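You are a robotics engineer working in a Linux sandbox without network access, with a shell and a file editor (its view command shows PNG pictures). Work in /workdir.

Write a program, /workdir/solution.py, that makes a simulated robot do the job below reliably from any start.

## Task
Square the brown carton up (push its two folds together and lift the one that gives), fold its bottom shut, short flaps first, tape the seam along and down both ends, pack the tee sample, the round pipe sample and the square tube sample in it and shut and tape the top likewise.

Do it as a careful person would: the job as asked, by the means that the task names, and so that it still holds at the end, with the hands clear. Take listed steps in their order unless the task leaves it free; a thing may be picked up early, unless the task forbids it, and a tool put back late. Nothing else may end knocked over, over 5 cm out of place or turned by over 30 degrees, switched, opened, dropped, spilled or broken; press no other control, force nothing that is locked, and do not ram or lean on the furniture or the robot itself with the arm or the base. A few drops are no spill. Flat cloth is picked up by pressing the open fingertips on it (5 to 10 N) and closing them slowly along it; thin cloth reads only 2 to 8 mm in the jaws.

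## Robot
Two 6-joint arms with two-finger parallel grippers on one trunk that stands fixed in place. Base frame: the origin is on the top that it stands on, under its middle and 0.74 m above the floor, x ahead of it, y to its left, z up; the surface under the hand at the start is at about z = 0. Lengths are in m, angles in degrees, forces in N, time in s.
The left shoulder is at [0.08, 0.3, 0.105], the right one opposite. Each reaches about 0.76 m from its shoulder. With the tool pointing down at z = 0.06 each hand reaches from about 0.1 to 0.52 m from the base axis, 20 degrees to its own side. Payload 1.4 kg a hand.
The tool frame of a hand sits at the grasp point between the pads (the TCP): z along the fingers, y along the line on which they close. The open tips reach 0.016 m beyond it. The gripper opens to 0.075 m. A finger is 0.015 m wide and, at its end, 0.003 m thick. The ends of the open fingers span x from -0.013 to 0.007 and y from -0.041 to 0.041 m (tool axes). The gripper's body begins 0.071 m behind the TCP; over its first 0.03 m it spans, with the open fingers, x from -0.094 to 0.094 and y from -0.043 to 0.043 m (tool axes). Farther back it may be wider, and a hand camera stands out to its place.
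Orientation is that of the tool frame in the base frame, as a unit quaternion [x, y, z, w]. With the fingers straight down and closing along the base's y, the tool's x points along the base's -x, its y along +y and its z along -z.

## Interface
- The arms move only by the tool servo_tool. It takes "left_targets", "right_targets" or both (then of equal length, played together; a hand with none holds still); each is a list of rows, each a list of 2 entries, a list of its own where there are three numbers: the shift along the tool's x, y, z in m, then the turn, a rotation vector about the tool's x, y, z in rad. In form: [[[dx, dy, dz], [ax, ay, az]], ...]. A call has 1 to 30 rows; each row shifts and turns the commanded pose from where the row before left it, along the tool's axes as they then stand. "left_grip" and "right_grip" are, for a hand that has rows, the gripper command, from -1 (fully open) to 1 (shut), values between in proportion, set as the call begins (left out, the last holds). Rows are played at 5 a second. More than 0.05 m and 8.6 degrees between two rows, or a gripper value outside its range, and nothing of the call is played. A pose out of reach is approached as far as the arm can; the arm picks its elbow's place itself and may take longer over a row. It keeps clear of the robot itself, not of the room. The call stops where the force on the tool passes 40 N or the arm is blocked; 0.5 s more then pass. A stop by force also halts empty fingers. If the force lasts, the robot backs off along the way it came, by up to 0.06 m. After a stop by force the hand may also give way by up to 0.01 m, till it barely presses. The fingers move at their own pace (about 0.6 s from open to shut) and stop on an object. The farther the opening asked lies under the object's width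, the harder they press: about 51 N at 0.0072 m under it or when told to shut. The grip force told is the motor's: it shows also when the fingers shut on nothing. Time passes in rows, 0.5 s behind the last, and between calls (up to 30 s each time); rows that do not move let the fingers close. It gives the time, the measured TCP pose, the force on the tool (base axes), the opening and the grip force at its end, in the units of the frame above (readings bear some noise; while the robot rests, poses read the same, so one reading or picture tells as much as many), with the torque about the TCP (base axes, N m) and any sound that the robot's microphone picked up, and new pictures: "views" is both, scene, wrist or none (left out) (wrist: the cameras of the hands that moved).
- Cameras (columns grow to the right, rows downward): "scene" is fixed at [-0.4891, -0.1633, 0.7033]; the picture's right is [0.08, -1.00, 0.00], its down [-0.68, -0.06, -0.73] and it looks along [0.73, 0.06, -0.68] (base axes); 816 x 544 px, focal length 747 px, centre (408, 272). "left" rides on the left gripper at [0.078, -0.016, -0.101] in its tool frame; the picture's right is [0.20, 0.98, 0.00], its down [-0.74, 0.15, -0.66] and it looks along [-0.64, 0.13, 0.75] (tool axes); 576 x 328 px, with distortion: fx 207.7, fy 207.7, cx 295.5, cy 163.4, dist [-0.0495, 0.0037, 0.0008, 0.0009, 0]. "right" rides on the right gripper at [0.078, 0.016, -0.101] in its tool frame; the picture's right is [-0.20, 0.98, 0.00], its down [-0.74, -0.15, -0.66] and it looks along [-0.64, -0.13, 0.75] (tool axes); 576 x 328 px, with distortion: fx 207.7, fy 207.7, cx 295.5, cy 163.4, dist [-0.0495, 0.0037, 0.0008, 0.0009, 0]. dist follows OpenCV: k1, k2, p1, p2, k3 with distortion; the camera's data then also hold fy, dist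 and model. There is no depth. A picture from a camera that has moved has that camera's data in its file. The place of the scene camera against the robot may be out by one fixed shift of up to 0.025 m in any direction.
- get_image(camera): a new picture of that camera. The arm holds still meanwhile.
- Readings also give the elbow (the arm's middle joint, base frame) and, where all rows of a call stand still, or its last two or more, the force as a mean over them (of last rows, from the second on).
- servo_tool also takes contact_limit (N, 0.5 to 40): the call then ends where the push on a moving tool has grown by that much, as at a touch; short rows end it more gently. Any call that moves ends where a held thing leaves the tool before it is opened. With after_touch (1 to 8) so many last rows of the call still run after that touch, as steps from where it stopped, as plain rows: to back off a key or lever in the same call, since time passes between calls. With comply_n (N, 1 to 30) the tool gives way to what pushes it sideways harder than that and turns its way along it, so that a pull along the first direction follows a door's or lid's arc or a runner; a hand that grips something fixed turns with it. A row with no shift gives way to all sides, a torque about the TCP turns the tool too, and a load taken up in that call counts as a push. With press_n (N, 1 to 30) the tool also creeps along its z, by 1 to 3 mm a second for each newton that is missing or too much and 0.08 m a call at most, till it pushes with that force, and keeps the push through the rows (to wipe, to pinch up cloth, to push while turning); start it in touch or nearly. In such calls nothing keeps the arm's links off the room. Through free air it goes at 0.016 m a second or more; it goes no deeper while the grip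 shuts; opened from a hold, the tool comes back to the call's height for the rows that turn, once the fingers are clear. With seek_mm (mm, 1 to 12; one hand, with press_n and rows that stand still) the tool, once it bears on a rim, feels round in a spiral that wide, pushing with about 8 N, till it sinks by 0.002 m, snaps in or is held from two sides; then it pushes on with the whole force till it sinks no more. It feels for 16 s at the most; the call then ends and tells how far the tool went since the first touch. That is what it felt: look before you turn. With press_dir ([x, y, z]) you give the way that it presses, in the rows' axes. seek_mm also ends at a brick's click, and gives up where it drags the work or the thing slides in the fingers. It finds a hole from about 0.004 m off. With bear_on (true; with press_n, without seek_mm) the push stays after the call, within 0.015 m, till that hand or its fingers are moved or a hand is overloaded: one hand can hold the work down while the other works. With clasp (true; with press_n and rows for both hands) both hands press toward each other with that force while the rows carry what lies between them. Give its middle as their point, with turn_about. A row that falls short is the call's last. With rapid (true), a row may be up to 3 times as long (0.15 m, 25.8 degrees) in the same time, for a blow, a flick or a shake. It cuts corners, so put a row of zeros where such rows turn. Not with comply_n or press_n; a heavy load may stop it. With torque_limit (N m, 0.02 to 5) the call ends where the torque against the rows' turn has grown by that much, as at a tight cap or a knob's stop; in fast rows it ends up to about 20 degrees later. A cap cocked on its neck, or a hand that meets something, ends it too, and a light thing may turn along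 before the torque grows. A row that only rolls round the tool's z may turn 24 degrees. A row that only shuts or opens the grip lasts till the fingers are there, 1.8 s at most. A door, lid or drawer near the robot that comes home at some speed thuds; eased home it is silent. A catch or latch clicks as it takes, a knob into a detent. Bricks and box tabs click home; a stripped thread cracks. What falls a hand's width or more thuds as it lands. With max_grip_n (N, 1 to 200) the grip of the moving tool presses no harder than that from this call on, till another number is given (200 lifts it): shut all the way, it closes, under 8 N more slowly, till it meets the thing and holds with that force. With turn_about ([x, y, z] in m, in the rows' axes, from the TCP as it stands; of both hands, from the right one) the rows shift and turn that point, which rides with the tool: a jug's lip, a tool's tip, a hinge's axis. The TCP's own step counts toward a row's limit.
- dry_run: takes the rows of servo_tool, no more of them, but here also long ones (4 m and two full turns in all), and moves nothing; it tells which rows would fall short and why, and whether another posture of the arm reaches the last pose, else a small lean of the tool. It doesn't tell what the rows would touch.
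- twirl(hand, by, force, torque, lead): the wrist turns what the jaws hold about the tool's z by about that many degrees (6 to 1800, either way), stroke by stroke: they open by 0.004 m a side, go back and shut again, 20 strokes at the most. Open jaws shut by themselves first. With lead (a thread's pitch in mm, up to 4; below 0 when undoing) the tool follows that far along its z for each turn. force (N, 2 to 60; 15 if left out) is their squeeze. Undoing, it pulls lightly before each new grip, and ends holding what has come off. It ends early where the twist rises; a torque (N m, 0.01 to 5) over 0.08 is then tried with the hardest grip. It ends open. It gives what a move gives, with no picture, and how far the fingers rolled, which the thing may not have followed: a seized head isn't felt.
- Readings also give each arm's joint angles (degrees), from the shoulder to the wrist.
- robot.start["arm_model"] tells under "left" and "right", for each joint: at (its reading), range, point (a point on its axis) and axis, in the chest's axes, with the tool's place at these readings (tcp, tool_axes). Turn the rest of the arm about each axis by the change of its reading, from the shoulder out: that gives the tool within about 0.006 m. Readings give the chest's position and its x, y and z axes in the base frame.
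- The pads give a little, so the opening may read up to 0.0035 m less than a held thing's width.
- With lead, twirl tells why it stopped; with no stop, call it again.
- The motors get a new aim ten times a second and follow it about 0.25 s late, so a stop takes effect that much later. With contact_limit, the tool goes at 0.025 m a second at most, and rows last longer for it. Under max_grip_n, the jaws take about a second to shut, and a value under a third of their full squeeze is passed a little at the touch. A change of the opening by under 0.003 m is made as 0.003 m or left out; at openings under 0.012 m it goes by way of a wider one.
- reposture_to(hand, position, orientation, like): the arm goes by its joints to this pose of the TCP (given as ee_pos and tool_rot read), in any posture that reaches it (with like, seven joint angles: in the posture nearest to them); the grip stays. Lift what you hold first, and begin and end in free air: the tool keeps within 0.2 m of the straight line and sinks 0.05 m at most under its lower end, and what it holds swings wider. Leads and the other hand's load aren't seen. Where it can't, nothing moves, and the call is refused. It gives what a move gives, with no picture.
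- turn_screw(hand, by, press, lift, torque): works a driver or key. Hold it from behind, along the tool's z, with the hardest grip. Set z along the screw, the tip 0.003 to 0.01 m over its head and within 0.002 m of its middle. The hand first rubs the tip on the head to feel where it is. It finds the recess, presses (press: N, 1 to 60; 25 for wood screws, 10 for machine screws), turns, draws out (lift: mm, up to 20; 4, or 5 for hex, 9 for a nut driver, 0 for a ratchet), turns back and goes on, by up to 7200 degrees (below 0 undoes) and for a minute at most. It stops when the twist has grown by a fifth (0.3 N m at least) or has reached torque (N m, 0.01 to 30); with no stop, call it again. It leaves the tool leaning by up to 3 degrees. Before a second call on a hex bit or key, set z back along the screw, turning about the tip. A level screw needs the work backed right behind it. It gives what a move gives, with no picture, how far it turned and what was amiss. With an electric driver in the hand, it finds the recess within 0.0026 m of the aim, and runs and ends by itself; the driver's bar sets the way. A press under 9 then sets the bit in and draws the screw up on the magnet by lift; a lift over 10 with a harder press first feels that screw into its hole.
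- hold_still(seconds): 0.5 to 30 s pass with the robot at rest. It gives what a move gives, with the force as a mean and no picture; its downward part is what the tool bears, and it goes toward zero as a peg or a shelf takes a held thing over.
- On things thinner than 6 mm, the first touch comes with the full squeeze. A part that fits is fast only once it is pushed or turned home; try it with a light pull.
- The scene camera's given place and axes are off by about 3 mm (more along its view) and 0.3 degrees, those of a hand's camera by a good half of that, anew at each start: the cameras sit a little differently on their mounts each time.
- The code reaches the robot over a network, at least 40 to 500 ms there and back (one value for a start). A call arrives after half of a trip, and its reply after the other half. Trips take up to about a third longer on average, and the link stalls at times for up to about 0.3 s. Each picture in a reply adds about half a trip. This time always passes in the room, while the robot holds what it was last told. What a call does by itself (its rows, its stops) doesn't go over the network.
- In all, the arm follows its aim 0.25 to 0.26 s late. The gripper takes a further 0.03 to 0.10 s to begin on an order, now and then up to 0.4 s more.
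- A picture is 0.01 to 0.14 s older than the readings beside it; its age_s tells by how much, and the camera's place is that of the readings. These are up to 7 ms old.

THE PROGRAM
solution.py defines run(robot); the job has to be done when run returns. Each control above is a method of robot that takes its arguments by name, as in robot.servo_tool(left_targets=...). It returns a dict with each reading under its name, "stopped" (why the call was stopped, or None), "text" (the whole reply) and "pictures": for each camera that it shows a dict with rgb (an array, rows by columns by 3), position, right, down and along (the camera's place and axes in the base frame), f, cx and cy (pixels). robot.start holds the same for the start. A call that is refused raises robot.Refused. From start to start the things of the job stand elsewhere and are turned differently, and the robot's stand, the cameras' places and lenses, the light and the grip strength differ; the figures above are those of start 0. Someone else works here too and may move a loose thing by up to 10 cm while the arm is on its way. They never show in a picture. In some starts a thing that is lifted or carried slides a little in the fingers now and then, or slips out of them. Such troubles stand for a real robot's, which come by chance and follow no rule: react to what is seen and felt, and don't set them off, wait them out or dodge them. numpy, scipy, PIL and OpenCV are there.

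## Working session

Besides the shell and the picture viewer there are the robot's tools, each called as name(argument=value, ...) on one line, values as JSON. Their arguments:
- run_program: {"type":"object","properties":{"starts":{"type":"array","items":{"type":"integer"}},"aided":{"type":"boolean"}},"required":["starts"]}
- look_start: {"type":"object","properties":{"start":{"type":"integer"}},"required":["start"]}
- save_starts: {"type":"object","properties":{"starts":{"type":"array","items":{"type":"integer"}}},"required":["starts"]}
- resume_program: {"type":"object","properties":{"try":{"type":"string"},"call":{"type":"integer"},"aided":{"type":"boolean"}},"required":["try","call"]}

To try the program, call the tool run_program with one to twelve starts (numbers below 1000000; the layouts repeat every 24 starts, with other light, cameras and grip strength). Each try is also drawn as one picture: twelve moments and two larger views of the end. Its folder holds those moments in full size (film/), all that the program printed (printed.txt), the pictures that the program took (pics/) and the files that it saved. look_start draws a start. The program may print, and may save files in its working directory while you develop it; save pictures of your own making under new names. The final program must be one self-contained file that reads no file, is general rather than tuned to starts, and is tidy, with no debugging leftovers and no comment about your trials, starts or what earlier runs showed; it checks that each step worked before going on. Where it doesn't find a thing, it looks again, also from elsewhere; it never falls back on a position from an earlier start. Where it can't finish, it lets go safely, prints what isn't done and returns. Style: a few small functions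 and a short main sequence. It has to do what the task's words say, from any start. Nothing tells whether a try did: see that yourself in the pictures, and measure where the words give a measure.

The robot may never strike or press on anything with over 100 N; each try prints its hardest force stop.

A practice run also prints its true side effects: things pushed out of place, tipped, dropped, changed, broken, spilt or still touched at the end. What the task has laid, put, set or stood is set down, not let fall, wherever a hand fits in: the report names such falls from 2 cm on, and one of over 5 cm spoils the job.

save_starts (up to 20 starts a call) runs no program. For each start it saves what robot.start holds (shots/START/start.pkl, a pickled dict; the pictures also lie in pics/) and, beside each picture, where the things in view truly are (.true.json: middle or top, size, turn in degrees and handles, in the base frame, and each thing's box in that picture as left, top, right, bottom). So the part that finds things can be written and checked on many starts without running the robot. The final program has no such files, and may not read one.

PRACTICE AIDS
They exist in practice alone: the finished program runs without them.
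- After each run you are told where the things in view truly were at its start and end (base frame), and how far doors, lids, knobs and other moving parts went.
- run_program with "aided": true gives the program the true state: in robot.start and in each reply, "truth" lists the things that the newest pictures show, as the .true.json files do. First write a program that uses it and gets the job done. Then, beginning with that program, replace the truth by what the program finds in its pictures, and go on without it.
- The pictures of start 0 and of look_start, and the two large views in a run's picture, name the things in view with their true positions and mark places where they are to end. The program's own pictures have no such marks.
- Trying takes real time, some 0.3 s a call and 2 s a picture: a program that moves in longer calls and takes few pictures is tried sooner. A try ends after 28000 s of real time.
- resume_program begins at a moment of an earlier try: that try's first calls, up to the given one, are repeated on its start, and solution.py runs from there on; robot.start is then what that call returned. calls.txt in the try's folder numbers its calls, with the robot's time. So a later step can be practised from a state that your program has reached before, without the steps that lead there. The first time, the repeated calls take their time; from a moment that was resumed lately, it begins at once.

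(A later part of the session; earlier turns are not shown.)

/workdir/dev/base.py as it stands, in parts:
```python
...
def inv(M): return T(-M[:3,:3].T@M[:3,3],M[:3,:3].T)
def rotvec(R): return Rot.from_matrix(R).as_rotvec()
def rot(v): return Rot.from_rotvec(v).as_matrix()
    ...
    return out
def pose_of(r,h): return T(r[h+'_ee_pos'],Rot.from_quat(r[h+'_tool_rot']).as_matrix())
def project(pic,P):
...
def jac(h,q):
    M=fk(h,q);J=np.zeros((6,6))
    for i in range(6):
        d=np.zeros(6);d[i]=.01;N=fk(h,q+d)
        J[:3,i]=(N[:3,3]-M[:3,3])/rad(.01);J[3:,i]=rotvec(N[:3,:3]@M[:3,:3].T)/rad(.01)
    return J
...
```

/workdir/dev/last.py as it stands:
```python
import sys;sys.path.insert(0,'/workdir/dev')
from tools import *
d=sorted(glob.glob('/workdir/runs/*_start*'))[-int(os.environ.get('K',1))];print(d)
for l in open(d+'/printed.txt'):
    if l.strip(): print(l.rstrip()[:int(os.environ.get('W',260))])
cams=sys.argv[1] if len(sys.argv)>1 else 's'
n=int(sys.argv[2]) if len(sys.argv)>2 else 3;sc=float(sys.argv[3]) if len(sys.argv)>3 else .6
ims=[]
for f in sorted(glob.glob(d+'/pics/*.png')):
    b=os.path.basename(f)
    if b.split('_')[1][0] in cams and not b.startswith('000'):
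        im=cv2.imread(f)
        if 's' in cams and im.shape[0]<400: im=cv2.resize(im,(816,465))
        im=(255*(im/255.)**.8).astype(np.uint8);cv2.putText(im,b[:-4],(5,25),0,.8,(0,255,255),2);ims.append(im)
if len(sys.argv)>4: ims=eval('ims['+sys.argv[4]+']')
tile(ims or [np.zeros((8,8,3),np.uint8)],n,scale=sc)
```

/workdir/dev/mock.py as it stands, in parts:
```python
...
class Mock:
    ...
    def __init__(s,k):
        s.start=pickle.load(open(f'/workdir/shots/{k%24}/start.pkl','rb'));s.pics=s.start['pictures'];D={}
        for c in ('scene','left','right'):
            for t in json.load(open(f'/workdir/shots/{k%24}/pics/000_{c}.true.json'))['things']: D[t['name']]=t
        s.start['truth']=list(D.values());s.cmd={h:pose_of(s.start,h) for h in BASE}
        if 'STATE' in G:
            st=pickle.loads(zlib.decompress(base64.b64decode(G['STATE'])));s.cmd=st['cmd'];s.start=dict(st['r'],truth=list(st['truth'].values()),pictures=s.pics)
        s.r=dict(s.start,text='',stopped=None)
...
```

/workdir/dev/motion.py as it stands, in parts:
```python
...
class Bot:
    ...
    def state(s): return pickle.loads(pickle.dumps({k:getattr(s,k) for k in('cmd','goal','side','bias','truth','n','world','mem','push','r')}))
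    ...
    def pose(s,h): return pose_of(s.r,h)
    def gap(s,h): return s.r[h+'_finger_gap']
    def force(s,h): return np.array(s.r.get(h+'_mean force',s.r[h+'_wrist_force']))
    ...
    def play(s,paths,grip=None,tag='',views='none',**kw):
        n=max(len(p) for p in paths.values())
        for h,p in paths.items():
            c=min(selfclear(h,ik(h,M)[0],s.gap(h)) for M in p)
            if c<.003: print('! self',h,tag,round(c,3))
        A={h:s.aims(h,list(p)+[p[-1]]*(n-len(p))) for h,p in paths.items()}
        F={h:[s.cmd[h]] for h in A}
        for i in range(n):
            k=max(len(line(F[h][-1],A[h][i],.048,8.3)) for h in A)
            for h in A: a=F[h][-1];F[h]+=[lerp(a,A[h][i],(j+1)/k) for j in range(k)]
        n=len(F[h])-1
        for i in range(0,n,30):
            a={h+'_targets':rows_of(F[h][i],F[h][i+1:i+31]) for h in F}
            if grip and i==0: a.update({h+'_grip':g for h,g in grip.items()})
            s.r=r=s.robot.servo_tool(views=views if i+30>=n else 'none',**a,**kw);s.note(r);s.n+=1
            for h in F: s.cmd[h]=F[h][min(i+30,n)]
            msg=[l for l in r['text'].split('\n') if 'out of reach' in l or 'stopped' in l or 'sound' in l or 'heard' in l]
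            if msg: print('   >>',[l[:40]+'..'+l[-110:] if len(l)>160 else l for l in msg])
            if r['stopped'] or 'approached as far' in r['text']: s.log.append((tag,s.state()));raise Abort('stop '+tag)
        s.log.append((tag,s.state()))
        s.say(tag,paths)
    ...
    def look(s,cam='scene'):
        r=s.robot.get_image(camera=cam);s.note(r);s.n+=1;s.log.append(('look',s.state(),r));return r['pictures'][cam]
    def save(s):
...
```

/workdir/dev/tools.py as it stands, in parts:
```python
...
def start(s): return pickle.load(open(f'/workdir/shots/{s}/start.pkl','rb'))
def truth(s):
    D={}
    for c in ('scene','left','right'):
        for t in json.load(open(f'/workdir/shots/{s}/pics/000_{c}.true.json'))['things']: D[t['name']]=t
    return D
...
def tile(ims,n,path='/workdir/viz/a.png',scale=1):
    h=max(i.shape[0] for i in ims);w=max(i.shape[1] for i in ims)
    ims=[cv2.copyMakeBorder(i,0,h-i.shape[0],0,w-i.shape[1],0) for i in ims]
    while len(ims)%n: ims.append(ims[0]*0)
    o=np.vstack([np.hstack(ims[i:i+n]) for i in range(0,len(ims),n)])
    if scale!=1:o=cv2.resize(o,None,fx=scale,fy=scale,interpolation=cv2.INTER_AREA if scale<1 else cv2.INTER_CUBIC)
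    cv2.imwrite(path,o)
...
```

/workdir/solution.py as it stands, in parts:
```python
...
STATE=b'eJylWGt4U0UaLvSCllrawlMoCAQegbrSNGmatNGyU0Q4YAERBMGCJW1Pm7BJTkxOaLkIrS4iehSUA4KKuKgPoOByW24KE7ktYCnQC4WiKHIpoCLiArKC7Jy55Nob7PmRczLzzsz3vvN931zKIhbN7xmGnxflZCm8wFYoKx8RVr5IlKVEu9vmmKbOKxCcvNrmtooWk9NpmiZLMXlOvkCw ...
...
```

```bash
cd /workdir; mkdir -p src old; cp dev/base.py dev/motion.py mk.sh old/
cat > src/a_geo.py <<'E'
"""Square a flat carton up, shut and tape its bottom, pack three samples, shut and tape its top."""
import cv2
import numpy as np
from scipy.spatial.transform import Rotation

rad, deg, norm = np.radians, np.degrees, np.linalg.norm


class Trouble(Exception):
    """A step did not work."""


# ---------------------------------------------------------------- geometry (m, degrees, 4x4 poses)

def V(*a):
    return np.array(a, float)


def unit(v):
    return np.asarray(v, float) / norm(v)


def wrap(a, period=360):
    return (a + period / 2) % period - period / 2


def turn(axis, angle):
    i, j = (axis + 1) % 3, (axis + 2) % 3
    M = np.zeros(np.shape(angle) + (3, 3))
    M[..., axis, axis] = 1
    M[..., i, i] = M[..., j, j] = np.cos(rad(angle))
    M[..., j, i] = np.sin(rad(angle))
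    M[..., i, j] = -M[..., j, i]
    return M


def rx(a):
    return turn(0, a)


def ry(a):
    return turn(1, a)


def rz(a):
    return turn(2, a)


def rot(v):
    return Rotation.from_rotvec(v).as_matrix()


def rotvec(M):
    return Rotation.from_matrix(M).as_rotvec()


def T(p=(0, 0, 0), axes=np.eye(3)):
    M = np.zeros(np.shape(axes)[:-2] + (4, 4))
    M[..., :3, :3], M[..., :3, 3], M[..., 3, 3] = axes, p, 1
    return M


def inv(M):
    return np.linalg.inv(M)


def xf(M, P):
    """Points P, given in the frame (or frames) M, in the outer frame."""
    P = np.asarray(P, float)
    return P @ np.swapaxes(M[..., :3, :3], -1, -2) + (M[..., None, :3, 3] if P.ndim > 1 else M[..., :3, 3])


def shift(M, *d):
    return T(M[:3, 3] + V(*d), M[:3, :3])


def frame(z, x):
    z = unit(z)
    x = unit(np.asarray(x, float) - z * (z @ np.asarray(x, float)))
    return np.stack([x, np.cross(z, x), z], 1)


def flat(x, y, yaw, z=0):
    return T((x, y, z), rz(yaw))


def yaw_of(M):
    return deg(np.arctan2(M[1, 0], M[0, 0]))


def down(yaw=0):
    """Axes of a tool that points down, with its -x toward yaw."""
    return rz(yaw) @ np.diag([-1., 1, -1])


def lerp(A, B, t):
    return T(A[:3, 3] + (B[:3, 3] - A[:3, 3]) * t, A[:3, :3] @ rot(rotvec(A[:3, :3].T @ B[:3, :3]) * t))


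def dist(A, B):
    return norm(A[:3, 3] - B[:3, 3]), deg(norm(rotvec(A[:3, :3].T @ B[:3, :3])))


def line(A, B, step=.03, angle=7):
    d, a = dist(A, B)
    n = max(1, int(np.ceil(max(d / step, a / angle))))
    return [lerp(A, B, (i + 1) / n) for i in range(n)]


def to_segment(P, A, B):
    d = (B - A)[..., None, :]
    P = P - A[..., None, :]
    t = np.clip((P * d).sum(-1) / (d * d).sum(-1), 0, 1)
    return norm(P - t[..., None] * d, axis=-1)


def solid(M, normals, offsets):
    """A convex obstacle: its outward normals and their offsets."""
    N = np.asarray(normals, float) @ M[:3, :3].T
    return N, np.asarray(offsets, float) + N @ M[:3, 3]


def box(M, lo, hi):
    return solid(M, np.vstack([np.eye(3), -np.eye(3)]), np.r_[hi, -np.asarray(lo)])


def outside(P, radii, solids):
    """How far the balls P stay outside the solids."""
    gaps = [((P @ N.T - d).max(-1) - radii).min(-1) for N, d in solids]
    return np.min(gaps + [np.ones(P.shape[:-2])], 0)


# ---------------------------------------------------------------- the arms

L, R = 'left', 'right'
OTHER = {L: R, R: L}
BASE = {L: V(.06, .3, .105), R: V(.06, -.3, .105)}
LO = {L: V(-173, -88, 2, -88, -88, -118), R: V(-148, -88, 2, -88, -88, -118)}
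HI = {L: V(148, 118, 175, 88, 88, 118), R: V(173, 118, 175, 88, 88, 118)}
UPPER, FORE, BEND, LINK = .264, np.hypot(.245, .06), deg(np.arctan2(.06, .245)), .074
FLANGE, REACH = ry(90), V(.044, 0, .1663)
SLACK = V(.42, .45, .9, .95, .75, .85)          # how far friction leaves each joint behind its aim
STIFF = V(80, 80, 80, 10, 10, 10)               # N m per rad
END = V(.002, 0, .016)                          # the end of the shut fingers
TIP = T(-END)
Z = V(0, 0, 1)


def chain(h, q):
    """Tool pose and shoulder, elbow and the two wrist points, for one or many sets of joint angles."""
    q1, q2, q3, q4, q5, q6 = np.moveaxis(q, -1, 0)
    A = rz(q1)
    B = A @ ry(q2 + q3 + q4 - 90)
    s = BASE[h] + A[..., 0] * .02
    e = s + (A @ ry(q2))[..., 2] * UPPER
    w = e + (A @ ry(q2 + q3 - BEND))[..., 2] * FORE
    c = w + B[..., 0] * LINK
    axes = B @ rz(-q5) @ rx(q6) @ FLANGE
    return T(c + axes @ REACH, axes), s, e, w, c


def fk(h, q):
    return chain(h, np.asarray(q, float))[0]


def ik(h, M):
    """Joint angles for one or many tool poses, and how far they stay within the limits."""
    M = np.asarray(M)
    c = M[..., :3, 3] - M[..., :3, :3] @ REACH - BASE[h]
    q1 = deg(np.arctan2(c[..., 1], c[..., 0]))
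    X = rz(-q1) @ M[..., :3, :3] @ FLANGE.T
    q5 = -deg(np.arcsin(np.clip(X[..., 1, 0], -1, 1)))
    pitch = wrap(deg(np.arctan2(-X[..., 2, 0], X[..., 0, 0])) - 60) + 60
    X = rz(q5) @ ry(-pitch) @ X
    out = np.hypot(c[..., 0], c[..., 1]) - .02 - LINK * np.cos(rad(pitch))
    up = c[..., 2] + LINK * np.sin(rad(pitch))
    span = np.hypot(out, up)
    g = np.arccos(np.clip((span ** 2 - UPPER ** 2 - FORE ** 2) / (2 * UPPER * FORE), -1, 1))
    q2 = deg(np.arctan2(out, up) - np.arctan2(FORE * np.sin(g), UPPER + FORE * np.cos(g)))
    q3 = deg(g) + BEND
    q = np.stack([q1, q2, q3, pitch + 90 - q2 - q3, q5, deg(np.arctan2(X[..., 2, 1], X[..., 1, 1]))], -1)
    return q, np.minimum(np.minimum(q - LO[h], HI[h] - q).min(-1), (UPPER + FORE - span) * 1000)


def jacobian(h, q):
    M, s, e, w, c = chain(h, q)
    side = rz(q[0])[:, 1]
    axes = np.array([Z, side, side, side, np.cross(side, unit(c - w)), M[:3, 2]])
    return np.hstack([np.cross(axes, M[:3, 3] - [BASE[h], s, e, w, c, c]), axes]).T


def joint_line(h, a, b):
    """Tool poses along a straight line of the joints."""
    probe = fk(h, np.linspace(a, b, 21))
    n = 20 * max(max(d / .04, t / 7.5) for d, t in map(dist, probe, probe[1:]))
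    return list(fk(h, np.linspace(a, b, int(n) + 3))[1:])


def hand_balls(h, gap):
    g, k = gap / 2, .016 if h == R else -.016
    half = [(0, g, .004, .011), (-.018, g + .005, -.04, .026), (-.06, .025, -.074, .035)]
    return np.array(half + [(x, -y, z, r) for x, y, z, r in half]
                    + [(.08, k, -.11, .024), (.03, 0, -.1, .02), (-.044, 0, -.14, .04)])


def arm_balls(h, q, hand):
    """Centres and radii of balls that fill the hand (first) and the arm, with shoulder and elbow."""
    M, s, e, w, c = chain(h, q)
    links = [c, w] + [e + (w - e) * t for t in np.arange(0, 1, .17)] + [s + (e - s) * t for t in (.2, .45, .7)]
    P = np.concatenate([xf(M, hand[:, :3]), np.stack(links, -2)], -2)
    return P, np.r_[hand[:, 3], .042, .042, [.035] * 9], s, e


def off_stand(P, radii):
    """How far balls stay from the camera post and from the feet of the arms, for each of these."""
    parts = {'foot': ((0, 0, 0), (0, 0, .055), .048), 'pole': ((0, 0, .1), (-.195, 0, .6), .02),
             L: ((.06, .3, 0), (.06, .3, .09), .065), R: ((.06, -.3, 0), (.06, -.3, .09), .065)}
    return {k: to_segment(P, V(*a), V(*b)) - r - radii for k, (a, b, r) in parts.items()}


E
cat > src/b_bot.py <<'E'
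class Bot:
    """Moves the two soft arms, allowing for their friction and for the forces that they are to exert."""

    def __init__(self, robot):
        self.robot, self.now = robot, robot.start
        self.sent = {h: self.pose(h) for h in BASE}      # as commanded
        self.goal = {h: self.pose(h) for h in BASE}      # as meant
        self.side = {h: np.zeros(6) for h in BASE}       # which way each joint went last
        self.bias = {h: np.zeros(6) for h in BASE}
        self.push = {h: [] for h in BASE}                # (force, its point in the tool frame)
        self.load = {h: np.zeros((0, 4)) for h in BASE}  # balls that fill what the hand holds
        self.solids = {}

    def call(self, control, **args):
        try:
            reply = getattr(self.robot, control)(**args)
        except self.robot.Refused as why:
            raise Trouble(f'refused: {why}')
        if control != 'get_image':
            self.now = reply
        return reply

    def look(self, camera):
        return self.call('get_image', camera=camera)['pictures'][camera]

    def pose(self, h):
        return T(self.now[h + '_ee_pos'], Rotation.from_quat(self.now[h + '_tool_rot']).as_matrix())

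    def gap(self, h):
        return self.now[h + '_finger_gap']

    def aims(self, h, path):
        """What to command so that the hand follows the path and exerts its push."""
        joints, margin = ik(h, [self.goal[h]] + path)
        if margin[1:].min() < 0:
            raise Trouble(f'the {h} hand cannot reach there')
        aims = []
        for M, before, q in zip(path, joints, joints[1:]):
            self.side[h] = np.clip(self.side[h] + (q - before) / .2, -1, 1)
            wrench = sum((np.r_[F, np.cross(M[:3, :3] @ p, F)] for F, p in self.push[h]), np.zeros(6))
            lead = SLACK * self.side[h] + self.bias[h] + deg(jacobian(h, q).T @ wrench / STIFF)
            aims.append(fk(h, np.clip(q + lead, LO[h], HI[h])))
        self.goal[h] = path[-1]
        return aims

    def play(self, paths, grips=(), **options):
        """Plays a list of poses for one hand or both."""
        n = max(map(len, paths.values()))
        aims = {h: self.aims(h, list(p) + [p[-1]] * (n - len(p))) for h, p in paths.items()}
        poses = {h: [self.sent[h]] for h in paths}
        for i in range(n):
            k = max(len(line(poses[h][-1], aims[h][i], .048, 8.3)) for h in paths)
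            for h, done in poses.items():
                done += [lerp(done[-1], aims[h][i], (j + 1) / k) for j in range(k)]
        for i in range(0, len(poses[h]) - 1, 30):
            args = {h + '_grip': g for h, g in dict(grips).items()}
            for h, all_poses in poses.items():
                part = np.array(all_poses[i:i + 31])
                args[h + '_targets'] = [[D[:3, 3].tolist(), rotvec(D[:3, :3]).tolist()]
                                        for D in inv(part[:-1]) @ part[1:]]
                self.sent[h] = part[-1]
            reply = self.call('servo_tool', **args, **options)
            if reply['stopped'] or 'approached as far' in reply['text']:
                raise Trouble(f"stopped: {reply['stopped']}")

    def move(self, h, goal, step=.03, wait=0, grip=None, **options):
        self.play({h: line(self.goal[h], goal, step) + [goal] * wait}, {} if grip is None else {h: grip}, **options)

    def nudge(self, h, d, step=.03, **options):
        self.move(h, shift(self.goal[h], *d), step, **options)

    def hold(self, rows=3):
        """Both hands stay, with whatever push they have been given."""
        self.play({h: [self.goal[h]] * rows for h in BASE})

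    def grip(self, h, value, **options):
        self.move(h, self.goal[h], wait=3, grip=value, **options)

    def press(self, h, force, at=END):
        self.push[h] = [(V(*force), at)] if any(force) else []
        self.move(h, self.goal[h], wait=2)

    def settle(self, h, tries=3):
        """Takes out what is left between the goal and the reading."""
        for _ in range(tries):
            d, a = dist(self.pose(h), self.goal[h])
            if d < .0012 and a < 1:
                return
            error = ik(h, self.goal[h])[0] - ik(h, self.pose(h))[0]
            off = abs(error) > .12
            self.side[h][off] = np.sign(error[off])
            self.bias[h][off] += .8 * error[off]
            self.move(h, self.goal[h])

    def touch(self, h, goal, early=.012, far=.02):
        """Creeps to the goal and on until something holds the hand back; gives the pose there."""
        way = unit(goal[:3, 3] - self.goal[h][:3, 3])
        self.move(h, shift(goal, *(-way * early)), .008)
        least = np.inf
        for _ in range(int((early + far) / .004) + 1):
            lag = (self.goal[h] - self.pose(h))[:3, 3] @ way
            least = min(least, lag)
            if lag - least > .005:
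                break
            self.nudge(h, way * .004, .002)
        return self.pose(h)

    def balls(self, h, q, gap=None):
        return arm_balls(h, q, np.vstack([hand_balls(h, self.gap(h) if gap is None else gap), self.load[h]]))

    def room(self, h, q, skip=(), gap=None):
        """How much room the arm has, at one or many sets of joint angles."""
        P, r, s, e = self.balls(h, q, gap)
        stand = off_stand(P, r)
        own = np.minimum(stand.pop(h), to_segment(P, s, e) - .039 - r)[..., :9]
        gaps = [g.min(-1) for g in stand.values()] + [own.min(-1) - .005]
        gaps.append(outside(P, r, [v for k, v in self.solids.items() if k not in skip]))
        if 'table' not in skip:
            gaps.append((P[..., 2] - r).min(-1) + .008)
        if 'arm' not in skip:
            Q, t, _, _ = self.balls(OTHER[h], ik(OTHER[h], self.goal[OTHER[h]])[0])
            gaps.append((norm(P[..., None, :] - Q, axis=-1) - r[:, None] - t).min((-1, -2)))
        return np.min(gaps, 0)

    def fit(self, h, poses, skip=(), gap=None):
        """How well the arm fits at these tool poses: above 0 where it does."""
        q, margin = ik(h, poses)
        return np.minimum(margin / 300, self.room(h, q, skip, gap))

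    def route(self, h, a, z):
        """Joint angles to pass on a free way from a to z."""
        ends = [(self.room(h, q), fk(h, q)[:3, 3]) for q in (a, z)]

        def free(u, v, need):
            q = np.linspace(u, v, 30)
            M, _, _, _, c = chain(h, q)
            for room, p in ends:
                need = np.minimum(need, room - .003 + .2 * norm(M[..., :3, 3] - p, axis=-1))
            outward = ((c - BASE[h]) * rz(q[..., 0])[..., 0]).sum(-1)
            return ((self.room(h, q) > need) & (outward > .06) & (q[..., 2] > 20)).all(0)

        if free(a, z, .03):
            return [z]
        rng, weight = np.random.default_rng(0), V(1.5, 1.5, 1, .6, .5, .4)
        for need, spread in ((.035, .8), (.03, 1.3), (.022, 1), (.015, 1.5), (.008, 1)):
            via = a + (z - a) * rng.choice([0, .3, .5, .7, 1], (1500, 1))
            via += (rng.normal(size=via.shape) * 22 + V(0, -12, -6, 0, 0, 0)) * spread * rng.uniform(.2, 1, (1500, 1))
            via = np.clip(via, LO[h] + 5, HI[h] - 5)
            via = via[self.room(h, via) > need][:250]
            first, last = via[free(via * 0 + a, via, need)], via[free(via, via * 0 + z, need)]
            u, v = np.repeat(first, len(last), 0), np.tile(last, (len(first), 1))
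            cost = sum(norm(d * weight, axis=-1) for d in (u - a, v - u, z - v))
            for batch in np.array_split(np.argsort(cost)[:600], 6) if len(cost) > 5 else ():
                good = batch[free(u[batch], v[batch], need)]
                if len(good):
                    return [u[good[0]], v[good[0]], z]
        raise Trouble(f'no free way for the {h} hand')

    def travel(self, h, goal, grip=None, **options):
        """Goes to the goal by a way that keeps clear of everything known."""
        a, (z, margin) = ik(h, self.goal[h])[0], ik(h, goal)
        if margin < 0:
            raise Trouble(f'the {h} hand cannot reach there')
        way = [a] + self.route(h, a, z)
        self.bias[h] *= 0
        path = [M for u, v in zip(way, way[1:]) for M in joint_line(h, u, v)]
        self.play({h: path}, {} if grip is None else {h: grip}, **options)


E
cat > dev/harness.py <<'E'
# ---- development harness (not part of the final program)
import pickle,time,base64,zlib,traceback
np.set_printoptions(precision=4,suppress=True,linewidth=200)
def I(v): return '('+','.join(str(int(round(x))) for x in v)+')'
class Dev(Bot):
    def __init__(s,robot,state=None):
        Bot.__init__(s,robot);s.n=0;s.truth={};s.log=[];s.mem={}
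        if state:
            if 'cmd' in state: state.update(sent=state.pop('cmd'),solids=state.pop('world'))
            state.pop('r',0);state.pop('now',0);s.__dict__.update(state)
        s.note(s.now);s.t0=time.time()
    def note(s,r):
        s.truth_now={t['name']:t for t in r.get('truth',[]) or []};s.truth.update(s.truth_now)
    def keep(s):
        d={k:v for k,v in s.__dict__.items() if k not in('robot','log','now','truth_now','t0') and not k.startswith('_')}
        d['r']={k:v for k,v in s.now.items() if k not in('pictures','truth','text')};s.log.append(('',pickle.loads(pickle.dumps(d))))
    def call(s,control,**a):
        if s.n: s.keep()
        r=Bot.call(s,control,**a);s.n+=1;s.note(r)
        msg=[l for l in r.get('text','').split('\n') if 'out of reach' in l or 'stopped' in l or 'sound' in l or 'heard' in l]
        if msg: print(f'   >>#{s.n}',[l[:40]+'..'+l[-110:] if len(l)>160 else l for l in msg])
        s.keep();return r
    def play(s,paths,grips=(),**o):
        for h,p in paths.items():
            q,m=ik(h,p)
            if m.min()<0: print('! reach',h,I(q[m.argmin()]),round(m.min(),1),int(m.argmin()),len(p))
            c=s.room(h,q,skip=[k for k in s.solids if k!='leaflet']+['table','arm']).min()
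            if c<0: print(f'! room #{s.n}',h,round(c,3))
        Bot.play(s,paths,grips,**o)
        if len(paths)==2:
            c=s.room(L,ik(L,s.goal[L])[0],skip=list(s.solids)+['table'])
            if c<0: print(f'! arms #{s.n}',round(c,3))
    def force(s,h): return np.array(s.now.get(h+'_mean force',s.now[h+'_wrist_force']))
    def say(s,tag,*hs):
        print(f'#{s.n} {tag} t{s.now["time"]:.0f}',*[f'|{h[0]} p{I(s.pose(h)[:3,3]*1000)} e{I((s.pose(h)-s.goal[h])[:3,3]*1000)} a{I(deg(rotvec(s.pose(h)[:3,:3]@s.goal[h][:3,:3].T)))} F{I(s.force(h))} g{s.gap(h)*1000:.0f}' for h in hs],carton_state(s))
def part(b,n): return b.truth_now.get(('brown carton '+n).strip())
def W(b):
    for k in('left','right','back'):
        t=part(b,k+' wall')
        if t: return 180-t['now'] if k=='back' else t['now']
    return 90
def cpose(b):
    """true pose of the carton: origin mid of the walls, x to the right wall, y to the top, z to the back wall"""
    w=rad(W(b));s=V(np.cos(w),0,np.sin(w));n=V(s[2],0,-s[0])
    Q={'left wall':(V(-.11,0,0)-n*.002,n),'right wall':(V(.11,0,0)+n*.002,-n),'back wall':(s*.075+V(0,0,.002),V(0,0,-1)),'':(-s*.075-V(0,0,.002),V(0,0,1))};P={k:v[0] for k,v in Q.items()}
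    for w,(p,n) in Q.items():
        w=w.split(' ')[0] or 'front'
        for e,k in(('top',1),('bottom',-1)):
            t=part(b,f'{w} {e} flap')
            if t: a=rad(t['now']);P[f'{w} {e} flap']=p+n*.0375*np.sin(a)+V(0,k*(.05+.0375*np.cos(a)),0)
    K=[k for k in P if part(b,k)]
    if len(K)<3: return None
    A=np.array([P[k] for k in K],float);B=np.array([part(b,k)['centre'] for k in K])
    r=Rotation.align_vectors(B-B.mean(0),A-A.mean(0))[0].as_matrix();return T(B.mean(0)-r@A.mean(0),r)
def carton_state(b):
    if 'MOCK' in globals(): return ''
    g=lambda n:(f"{part(b,n)['now']:.0f}" if part(b,n) else '?');o=f'W{W(b):.1f}'
    for e in('bottom','top'): o+=' '+e[0].upper()+'/'.join(g(f'{w} {e} flap') for w in('left','right','front','back'))
    M=cpose(b)
    if M is not None: o+=f" C{I(M[:3,3]*1000)}{I(Rotation.from_matrix(M[:3,:3]).as_euler('ZYX',degrees=True))}"
    return o
def thing(b,n): t=b.truth[n];return flat(*t['centre'][:2],t['yaw'])
def tent(M): return solid(M,[[1,0,0],[-1,0,0],[0,0,1],[0,-.94,.342],[0,.94,.342]],(.21,.21,.265,.093,.093))
def see_world(b):
    if 'leaflet' in b.truth: b.solids['leaflet']=tent(thing(b,'leaflet'))
    if 'red tape gun' in b.truth and not len(b.load[R]): b.solids['gun']=box(thing(b,'red tape gun'),(-.154,-.063,0),(.154,.063,.058))
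def run(robot):
    b=Dev(robot,pickle.loads(zlib.decompress(base64.b64decode(STATE))) if 'STATE' in globals() else None)
    try: see_world(b);job(b)
    except Trouble as e: print('TROUBLE',e,[f'{f.name}:{f.lineno}' for f in traceback.extract_tb(e.__traceback__)][1:-1])
    except Exception: print(traceback.format_exc())
    b.keep();pickle.dump(b.log,open('log.pkl','wb'));print('END call',b.n);print('\n'+' '*2500)
E
cat > mk.sh <<'E'
#!/bin/bash
# mk.sh [-r RUN CALL] files...
cd /workdir; cat src/[a-y]_*.py dev/harness.py > solution.py
if [ "$1" = -r ]; then python3 - "$2" "$3" >> solution.py <<'P'
import sys,glob,pickle,zlib,base64
d=[x for x in sorted(glob.glob('/workdir/runs/*')) if x.split('/')[-1].startswith(sys.argv[1])][0]
s=[e[1] for e in pickle.load(open(d+'/log.pkl','rb')) if e[1]['n']==int(sys.argv[2])][-1]
s['r']={k:v for k,v in s['r'].items() if k not in('pictures','truth')}
print('STATE=%r'%base64.b64encode(zlib.compress(pickle.dumps(s))))
P
shift 3; fi
cat "$@" >> solution.py; python3 -c "import ast;ast.parse(open('/workdir/solution.py').read())"
E
python3 - <<'E'
s=open('/workdir/dev/mock.py').read()
s=s.replace("s.cmd={h:pose_of(s.start,h) for h in BASE}","s.cmd={h:T(s.start[h+'_ee_pos'],Rotation.from_quat(s.start[h+'_tool_rot']).as_matrix()) for h in BASE}").replace("s.cmd=st['cmd']","s.cmd=st.get('cmd') or st['sent']").replace("Rot.from","Rotation.from")
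open('/workdir/dev/mock.py','w').write(s)
import sys;sys.path.insert(0,'/workdir/old');import base as O,numpy as np,time
G={};exec(open('/workdir/src/a_geo.py').read(),G)
q=np.array([-30,20,100,40,25,-50.]);M=O.fk('right',q)
print(abs(G['fk']('right',q)-M).max(),G['ik']('right',M),abs(G['jacobian']('right',q)-O.jac('right',q)).max())
E
cat > dev/p21.py <<'E'
def cnow(b,G,z):
    if 'MOCK' in globals(): return G
    M=cpose(b);return flat(*M[:2,3],yaw_of(M),z)
def job(b):
    G=T((.335,-.265,.079),rz(-81));y0,z0=.005,.02
    C=T((.287,-.212,.079),rz(-67))
    def both(h,C,d=0): return C@T((-.114-d,y0,z0),rx(70)@ry(116))@TIP if h==L else T(xf(C,(.12+d,y0,z0)),rz(yaw_of(C))@rx(56)@ry(37)@down(-90))@TIP
    u=G[:3,0];b.push={L:[(u*3,END)],R:[(-u*3,END)]}
    b.play({h:[both(h,c) for c in line(C,G,.008,2)] for h in(L,R)});b.push={L:[],R:[]}
    b.play({h:line(b.goal[h],both(h,G,.03),.01) for h in(L,R)},views='scene');b.say('slid')
    C=cnow(b,G,.079);u=C[:3,0];b.solids['carton']=box(C,(-.114,-.126,-.079),(.114,.126,.079))
    b.travel(R,fk(R,V(-65,25,70,60,0,0)))
    H=V(0,-.05,.077);ps=60
    def pin(B,d=0,phi=0): return B@T(H,rx(-phi))@T((-.04,-.055-d,0),rz(-ps)@frame((0,1,0),(-1,0,0)))@T((0,0,-d))
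    t=time.time();b.travel(L,pin(C,.028),grip=0);b.settle(L);b.say(f'pre {time.time()-t:.1f}',L)
    b.move(L,pin(C),.01,views='both');b.say('in',L)
    b.grip(L,1);b.say('grip',L)
    G=T((.33,-.23,.079),rz(-60))
    at=lambda a,d:lerp(C,G,(a/90)**2)@T((0,0,.126*np.sin(rad(a))+.079*np.cos(rad(a))-.079+d),rx(-a))
    b.push[L]=[(V(0,0,1.5),V(0,0,.09))]
    for a in range(0,90,15):
        b.play({L:[pin(at(k,.01*min(1,k/15)),0,25*k/90) for k in range(a+3,a+16,3)]},views='scene' if a%30 else 'none');b.say(f'turn{a+15}',L)
    b.play({L:[pin(at(90,.01-.012*t),0,25*(1-t)) for t in np.linspace(0,1,8)]});b.say('down',L)
    b.push[L]=[];b.grip(L,0);b.move(L,pin(at(90,0),.03),.01,views='scene');b.say('out')
E
./mk.sh -r 035 103 dev/p21.py; python3 dev/mock.py 12 v | cut -c1-100
```

```text
6.245004513516506e-17 (array([-30.,  20., 100.,  40.,  25., -50.]), np.float64(47.999999999999986)) 2.855806064822053e-05
#105 slid t199 
#110 pre 0.5 t210 |l p(184,-221,157) e(4,4,1) a(-2,1,-1) F(-4,12,4) g38 
#111 in t211 |l p(230,-244,154) e(4,-2,-2) a(-1,1,-1) F(-4,12,4) g38 
#112 grip t213 |l p(230,-244,154) e(4,-2,-2) a(-1,1,-1) F(-4,12,4) g0 
#113 turn15 t214 |l p(253,-238,250) e(4,0,25) a(-5,0,0) F(-4,12,4) g0 
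#114 turn30 t216 |l p(284,-233,285) e(5,-2,18) a(-4,0,0) F(-4,12,4) g0 
#115 turn45 t217 |l p(318,-222,309) e(4,-2,18) a(-4,0,0) F(-4,12,4) g0 
#116 turn60 t219 |l p(352,-204,312) e(4,-2,18) a(-4,0,0) F(-4,12,4) g0 
#117 turn75 t220 |l p(381,-179,295) e(4,-2,19) a(-4,-1,0) F(-4,12,4) g0 
#118 turn90 t222 |l p(399,-146,254) e(2,-1,18) a(-4,-1,0) F(-4,12,4) g0 
#119 down t224 |l p(379,-161,248) e(2,-4,19) a(-3,-3,0) F(-4,12,4) g0 
#121 out t227 
END call 121
```

resume_program(try="035_start12", call=103, aided=true)

```text
start 12: the program ran to its end; ended at 232 s after 18 calls; force stops 0; side effects: lab carton back bottom is still touched; picture: runs/045_start12/film.png
truly, at the start (base frame, m): tee sample middle [0.763, -0.298, 0.018], turned 95.0 degrees; brown carton inside top [0.145, -0.155, 0.079], turned -72.0 degrees; round pipe sample middle [0.749, -0.124, 0.019], turned 77.0 degrees; square tube sample middle [0.68, -0.454, 0.015], turned -110.0 degrees; brown carton back top flap middle [0.318, -0.257, 0.011], turned to 0.0 degrees (shut 90.0, open 0.0); brown carton back wall middle [0.233, -0.284, 0.011], turned to 178.0 degrees (shut 90.0, open 0.0); red tape gun middle [0.471, -0.48, 0.029], turned 50.0 degrees; leaflet middle [0.466, 0.017, 0.133], turned -43.0 degrees; brown carton front top flap middle [0.273, -0.114, 0.002], turned to 0.0 degrees (shut 90.0, open 0.0); brown carton back bottom flap middle [0.149, -0.311, 0.011], turned to 0.0 degrees (shut 90.0, open 0.0); brown carton left top flap middle [0.258, -0.082, 0.008], turned to 0.0 degrees (shut 90.0, open 0.0); brown carton left wall middle [0.177, -0.108, 0.008], turned to 2.0 degrees (shut 90.0, open 0.0); brown carton front bottom flap middle [0.103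, -0.168, 0.002], turned to 0.0 degrees (shut 90.0, open 0.0); brown carton left bottom flap middle [0.096, -0.133, 0.008], turned to 0.0 degrees (shut 90.0, open 0.0)
truly, at the end (base frame, m): brown carton middle [0.267, -0.281, 0.127], turned -53.0 degrees; tee sample middle [0.763, -0.298, 0.018], turned 95.0 degrees; brown carton inside top [0.328, -0.235, 0.171], turned -53.0 degrees; round pipe sample middle [0.749, -0.124, 0.019], turned 77.0 degrees; square tube sample middle [0.68, -0.454, 0.015], turned -110.0 degrees; brown carton back bottom flap middle [0.398, -0.2, 0.215], turned to -0.8 degrees (shut 90.0, open 0.0); brown carton left bottom flap middle [0.266, -0.151, 0.211], turned to 0.3 degrees (shut 90.0, open 0.0); brown carton back wall middle [0.398, -0.201, 0.127], turned to 95.5 degrees (shut 90.0, open 0.0); brown carton left wall middle [0.266, -0.151, 0.127], turned to 84.5 degrees (shut 90.0, open 0.0); brown carton front bottom flap middle [0.267, -0.281, 0.215], turned to 0.2 degrees (shut 90.0, open 0.0); brown carton right bottom flap middle [0.399, -0.33, 0.211], turned to -0.0 degrees (shut 90.0, open 0.0); brown carton back top flap middle [0.397, -0.201, 0.038], turned to 1.5 degrees (shut 90.0, open 0.0); brown carton left top flap middle [0.266, -0.152, 0.042], turned to 1.3 degrees (shut 90.0, open 0.0); brown carton right wall middle [0.399, -0.33, 0.127], turned to 84.5 degrees (shut 90.0, open 0.0); leaflet middle [0.475, 0.018, 0.133], turned -45.0 degrees; brown carton front top flap middle [0.268, -0.28, 0.038], turned to 1.3 degrees (shut 90.0, open 0.0)
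truly, parts that move: brown carton back top flap turns from 90 (shut) to 0 (open) degrees: 0 at the start, 0 to 2.3 on the way, 1.5 at the end; brown carton back wall turns from 90 (shut) to 0 (open) degrees: 178 at the start, 91.4 to 178 on the way, 95.5 at the end; brown carton front top flap turns from 90 (shut) to 0 (open) degrees: 0 at the start, 0 to 2.1 on the way, 1.3 at the end; brown carton back bottom flap turns from 90 (shut) to 0 (open) degrees: 0 at the start, -4.1 to 3.8 on the way, -0.8 at the end; brown carton left top flap turns from 90 (shut) to 0 (open) degrees: 0 at the start, 0 to 1.4 on the way, 1.3 at the end; brown carton left wall turns from 90 (shut) to 0 (open) degrees: 2 at the start, 2 to 88.6 on the way, 84.5 at the end; brown carton front bottom flap turns from 90 (shut) to 0 (open) degrees: 0 at the start, 0 to 0.2 on the way, 0.2 at the end; brown carton left bottom flap turns from 90 (shut) to 0 (open) degrees: 0 at the start, 0 to 1.1 on the way, 0.3 at the end
```

```bash
cd /workdir; W=170 python3 dev/last.py sl 3 .55
```

```text
/workdir/runs/045_start12
#105 slid t199 W88.0 B1/-0/?/-1 T1/-0/0/0 C(338,-260,79)(-81,0,0)
#110 pre 8.2 t214 |l p(182,-221,159) e(-1,-1,3) a(0,0,0) F(1,8,2) g38 W88.0 B1/-0/0/-1 T1/-0/0/0 C(338,-260,79)(-81,0,0)
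#111 in t216 |l p(228,-237,160) e(0,1,4) a(0,0,0) F(-1,9,2) g38 W85.6 B1/-0/0/-0 T1/-0/?/0 C(341,-263,78)(-82,0,0)
#112 grip t217 |l p(228,-242,171) e(0,-4,15) a(-2,-1,0) F(-1,5,3) g3 W84.0 B1/-0/0/-0 T1/-0/?/0 C(341,-265,78)(-82,0,0)
#113 turn15 t219 |l p(255,-239,230) e(3,-5,6) a(-2,-2,1) F(-1,0,-5) g3 W84.1 B1/-0/0/-3 T1/-0/?/0 C(342,-262,108)(-81,0,-16)
#114 turn30 t221 |l p(290,-235,274) e(7,-8,6) a(-2,-2,1) F(-2,3,-5) g3 W84.0 B1/-0/0/-4 T1/-0/2/0 C(341,-260,133)(-78,0,-34)
#115 turn45 t222 |l p(321,-218,305) e(5,-2,14) a(-2,-2,1) F(-5,11,-8) g3 W84.1 B1/-0/0/-1 T1/-0/1/0 C(326,-253,162)(-75,0,-57)
#116 turn60 t224 |l p(356,-201,307) e(6,-1,13) a(-1,-2,1) F(-6,11,-9) g3 W84.1 B1/-0/0/-1 T1/-0/1/0 C(323,-247,176)(-71,0,-76)
#117 turn75 t225 |l p(387,-178,263) e(9,-2,-12) a(2,-1,1) F(7,-10,5) g3 W84.1 B1/-0/0/-2 T1/-0/1/0 C(324,-237,154)(-65,4,-95)
#118 turn90 t227 |l p(408,-150,228) e(11,-4,-8) a(1,-1,1) F(9,-9,4) g3 W84.1 B1/-0/0/-2 T1/?/1/0 C(333,-231,152)(-59,3,-113)
#119 down t229 |l p(376,-170,239) e(-1,-13,10) a(-3,0,-1) F(6,-7,6) g3 W84.1 B1/-0/0/4 T1/?/1/2 C(323,-239,136)(-60,0,-98)
#121 out t232 W84.5 B0/-0/0/-1 T1/?/1/2 C(332,-241,126)(-53,0,-90)
END call 121
```

View /workdir/viz/a.png

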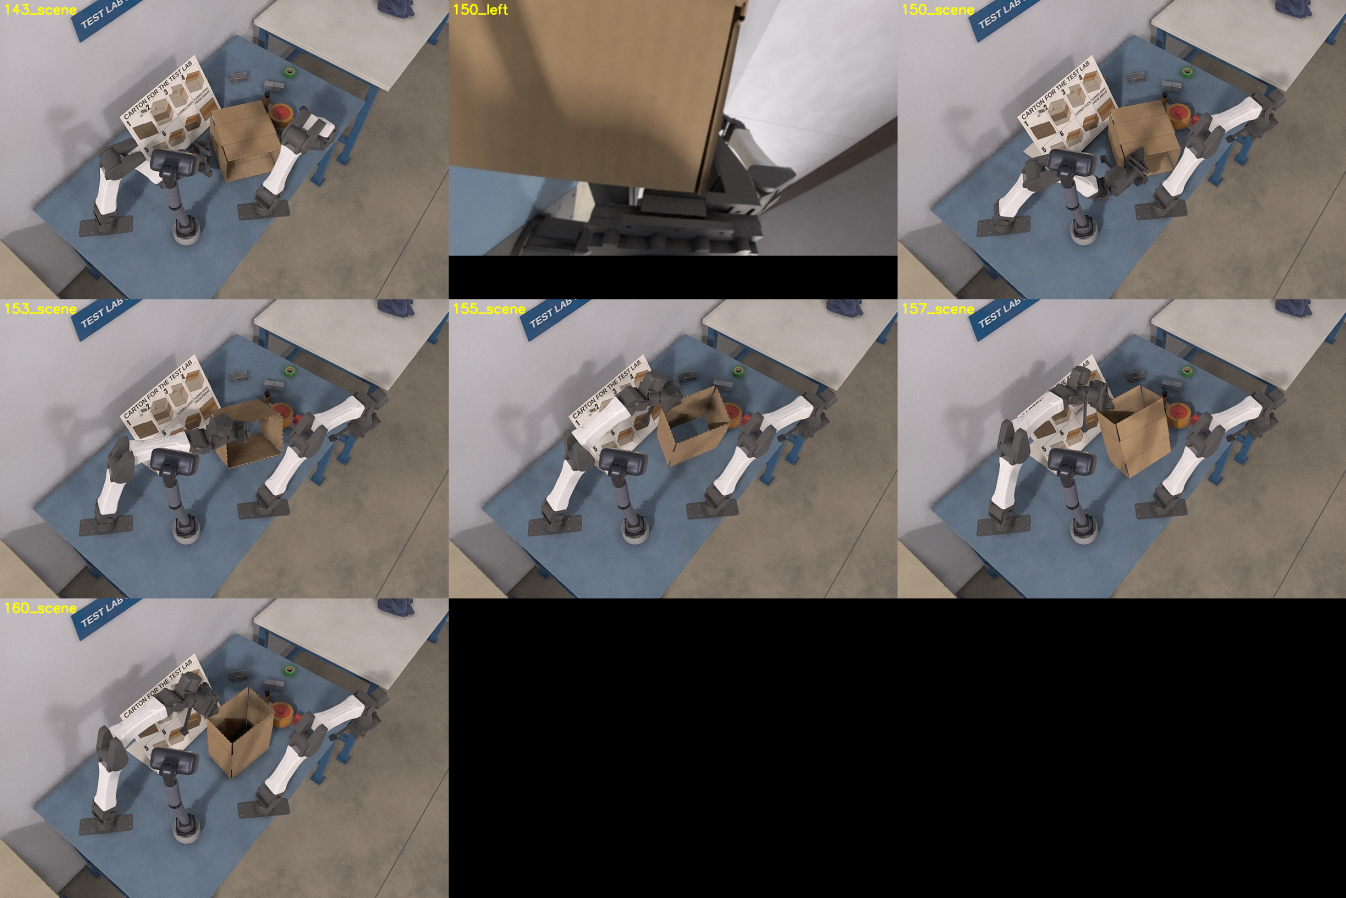

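```bash
cd /workdir
cat > dev/up.py <<'E'
def stand(b,G):
    if 'MOCK' in globals(): return G
    M=cpose(b);w=rad(W(b));return flat(*M[:2,3],yaw_of(M))
def skew(b): return 0 if 'MOCK' in globals() else 1/np.tan(rad(W(b)))
def flap(S,o,a,H=.177,rho=.05,along=0):
    """point on the outer face of the flap whose wall faces o, and the way to push"""
    o=V(*o,0);e=.11 if o[0] else .077;n=o*np.cos(rad(a))+Z*np.sin(rad(a));t=Z*np.cos(rad(a))-o*np.sin(rad(a))
    return xf(S,o*e+Z*(H-.004*abs(o[0]))+t*rho+n*.004+np.cross(Z,o)*along),-S[:3,:3]@n
def pointing(head,pitch,roll): return rz(head)@ry(pitch)@rx(roll)@FLANGE
def best(b,h,p,heads,pitches,rolls,prefer=0,**kw):
    G=np.array(np.meshgrid(heads,pitches,rolls)).reshape(3,-1);M=T(p,pointing(*G))@TIP
    k=np.minimum(b.fit(h,M,**kw),.025)+prefer*G[1]/1e4;i=k.argmax();print(h,'best',I(G[:,i]),round(k[i]-prefer*G[1,i]/1e4,3),I(ik(h,M[i])[0]));return M[i,:3,:3]
E
cat > dev/t1.py <<'E'
def job(b):
    S=flat(.332,-.241,-53);b.solids={k:v for k,v in b.solids.items() if k!='carton'}
    for k in(-1,1): b.solids[f'long{k}']=box(S,(-.11,k*.077-.002,0),(.11,k*.077+.002,.252))
    for h,o in((L,(-1,0)),(R,(1,0))):
        for a in(0,45,90,140):
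            for pr in(1,-1):
                print(a,end=' ');best(b,h,flap(S,o,a)[0],np.arange(-100,100,10),np.arange(20,110,5),np.arange(-120,121,15),pr,skip=('arm',),gap=0)
E
./mk.sh -r 045 121 dev/up.py dev/t1.py; python3 dev/mock.py 12 v | cut -c1-100
```

```text
0 left best (-100,60,75) 0.025 (-64,29,47,79,17,107)
0 left best (-100,20,75) 0.025 (-56,0,113,4,41,93)
45 left best (-80,50,15) 0.025 (-63,37,38,66,11,28)
45 left best (-80,20,45) 0.025 (-63,6,106,-1,16,51)
90 left best (-80,25,30) 0.022 (-62,14,99,4,16,38)
90 left best (-80,25,30) 0.022 (-62,14,99,4,16,38)
140 left best (-80,30,60) 0.025 (-65,12,109,-1,13,68)
140 left best (-80,20,45) 0.025 (-63,11,118,-18,16,51)
0 right best (-10,70,-90) 0.025 (5,2,79,79,5,-76)
0 right best (-50,20,0) 0.025 (20,-15,113,38,62,43)
45 right best (-20,70,15) 0.025 (-1,4,76,80,6,33)
45 right best (-50,35,0) 0.025 (21,-9,100,64,51,59)
90 right best (0,70,-105) 0.016 (13,-11,103,68,5,-92)
90 right best (-40,55,0) 0.015 (12,-7,99,65,27,46)
140 right best (-100,105,-60) 0.013 (-12,18,80,83,-15,27)
140 right best (-40,55,0) 0.015 (9,-7,108,55,26,43)
END call 121
```

```bash
cd /workdir; cat > dev/p22.py <<'E'
def job(b):
    b.look('scene');S=stand(b,flat(.332,-.241,-53));y=yaw_of(S);b.solids={k:v for k,v in b.solids.items() if k!='carton'};b.push={L:[],R:[]}
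    O={L:(-1,0),R:(1,0)}
    def at(h,a,d=0):
        p,n=flap(S,O[h],a);return T(p-n*d,pointing(y,np.interp(a,(0,90,140),(35,40,58)),0) if h==L else pointing(-5,70,-100))@TIP
    def arc(A,F,**kw):
        for h in A: b.push[h]=[(flap(S,O[h],A[h][1])[1]*F,END)]
        n=int(max(abs(u-v) for u,v in A.values())/5)+1
        b.play({h:[at(h,a) for a in np.linspace(*A[h],n+1)[1:]] for h in A},**kw);b.say(str([v[1] for v in A.values()]),*A)
    b.move(L,shift(b.goal[L],0,0,.05))
    b.solids['carton']=box(S,(-.12,-.08,0),(.12,.08,.252))
    b.travel(L,at(L,0,.025),grip=1);b.travel(R,at(R,0,.05),grip=1);b.settle(L);b.settle(R);b.say('pre',L,R)
    b.play({h:line(b.goal[h],at(h,0,.02*(h==R)),.01) for h in O})
    for a in range(0,90,22): arc({h:(a,a+22) for h in O},3,views='scene' if a==66 else 'none')
    for h in(R,L):
        for a in(88,105,122): arc({h:(a,a+18)},3.5,views='scene' if a==122 else 'none')
        b.hold(28);b.hold(28);b.say('held',h)
        arc({h:(140,80)},0);
        if h==R: b.move(R,shift(at(R,88),*(S[:3,0]*.035)));b.press(R,(0,0,-4))
    b.push={L:[],R:[]};b.play({h:line(b.goal[h],shift(b.goal[h],0,0,.04)) for h in O},views='scene');b.say('rel')
E
./mk.sh -r 045 121 dev/up.py dev/p22.py; python3 dev/mock.py 12 | cut -c1-200
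```

```text
! arms #137 -0.004
END call 152
```

resume_program(try="045_start12", call=121, aided=true)

```text
start 12: the program ran to its end; ended at 298 s after 29 calls; force stops 0; side effects: none; picture: runs/046_start12/film.png
truly, at the start (base frame, m): tee sample middle [0.763, -0.298, 0.018], turned 95.0 degrees; brown carton inside top [0.145, -0.155, 0.079], turned -72.0 degrees; round pipe sample middle [0.749, -0.124, 0.019], turned 77.0 degrees; square tube sample middle [0.68, -0.454, 0.015], turned -110.0 degrees; brown carton back top flap middle [0.318, -0.257, 0.011], turned to 0.0 degrees (shut 90.0, open 0.0); brown carton back wall middle [0.233, -0.284, 0.011], turned to 178.0 degrees (shut 90.0, open 0.0); red tape gun middle [0.471, -0.48, 0.029], turned 50.0 degrees; leaflet middle [0.466, 0.017, 0.133], turned -43.0 degrees; brown carton front top flap middle [0.273, -0.114, 0.002], turned to 0.0 degrees (shut 90.0, open 0.0); brown carton back bottom flap middle [0.149, -0.311, 0.011], turned to 0.0 degrees (shut 90.0, open 0.0); brown carton left top flap middle [0.258, -0.082, 0.008], turned to 0.0 degrees (shut 90.0, open 0.0); brown carton left wall middle [0.177, -0.108, 0.008], turned to 2.0 degrees (shut 90.0, open 0.0); brown carton front bottom flap middle [0.103, -0.168, 0.002], turned to 0.0 degrees (shut 90.0, open 0.0); brown carton left bottom flap middle [0.096, -0.133, 0.008], turned to 0.0 degrees (shut 90.0, open 0.0)
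truly, at the end (base frame, m): brown carton middle [0.31, -0.361, 0.127], turned -49.0 degrees; tee sample middle [0.763, -0.298, 0.018], turned 95.0 degrees; brown carton inside top [0.368, -0.311, 0.171], turned -49.0 degrees; round pipe sample middle [0.749, -0.124, 0.019], turned 77.0 degrees; square tube sample middle [0.68, -0.454, 0.015], turned -110.0 degrees; brown carton left bottom flap middle [0.298, -0.229, 0.211], turned to 1.5 degrees (shut 90.0, open 0.0); brown carton back bottom flap middle [0.431, -0.265, 0.215], turned to -1.4 degrees (shut 90.0, open 0.0); brown carton right bottom flap middle [0.421, -0.37, 0.186], turned to 70.0 degrees (shut 90.0, open 0.0); brown carton front bottom flap middle [0.31, -0.361, 0.215], turned to 0.2 degrees (shut 90.0, open 0.0); brown carton left wall middle [0.297, -0.229, 0.127], turned to 87.8 degrees (shut 90.0, open 0.0); brown carton back wall middle [0.43, -0.266, 0.127], turned to 92.2 degrees (shut 90.0, open 0.0); brown carton right wall middle [0.443, -0.398, 0.127], turned to 87.8 degrees (shut 90.0, open 0.0); brown carton left top flap middle [0.298, -0.229, 0.042], turned to 1.2 degrees (shut 90.0, open 0.0); brown carton back top flap middle [0.43, -0.266, 0.038], turned to 0.3 degrees (shut 90.0, open 0.0); brown carton front top flap middle [0.311, -0.361, 0.038], turned to 0.8 degrees (shut 90.0, open 0.0); red tape gun middle [0.471, -0.48, 0.029], turned 50.0 degrees
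truly, parts that move: brown carton back top flap turns from 90 (shut) to 0 (open) degrees: 0 at the start, 0 to 2.3 on the way, 0.3 at the end; brown carton back wall turns from 90 (shut) to 0 (open) degrees: 178 at the start, 91.4 to 178 on the way, 92.2 at the end; brown carton front top flap turns from 90 (shut) to 0 (open) degrees: 0 at the start, 0 to 2.1 on the way, 0.8 at the end; brown carton back bottom flap turns from 90 (shut) to 0 (open) degrees: 0 at the start, -8.5 to 3.8 on the way, -1.4 at the end; brown carton left top flap turns from 90 (shut) to 0 (open) degrees: 0 at the start, 0 to 1.4 on the way, 1.2 at the end; brown carton left wall turns from 90 (shut) to 0 (open) degrees: 2 at the start, 2 to 88.6 on the way, 87.8 at the end; brown carton front bottom flap turns from 90 (shut) to 0 (open) degrees: 0 at the start, 0 to 0.2 on the way, 0.2 at the end; brown carton left bottom flap turns from 90 (shut) to 0 (open) degrees: 0 at the start, 0 to 10.9 on the way, 1.5 at the end
```

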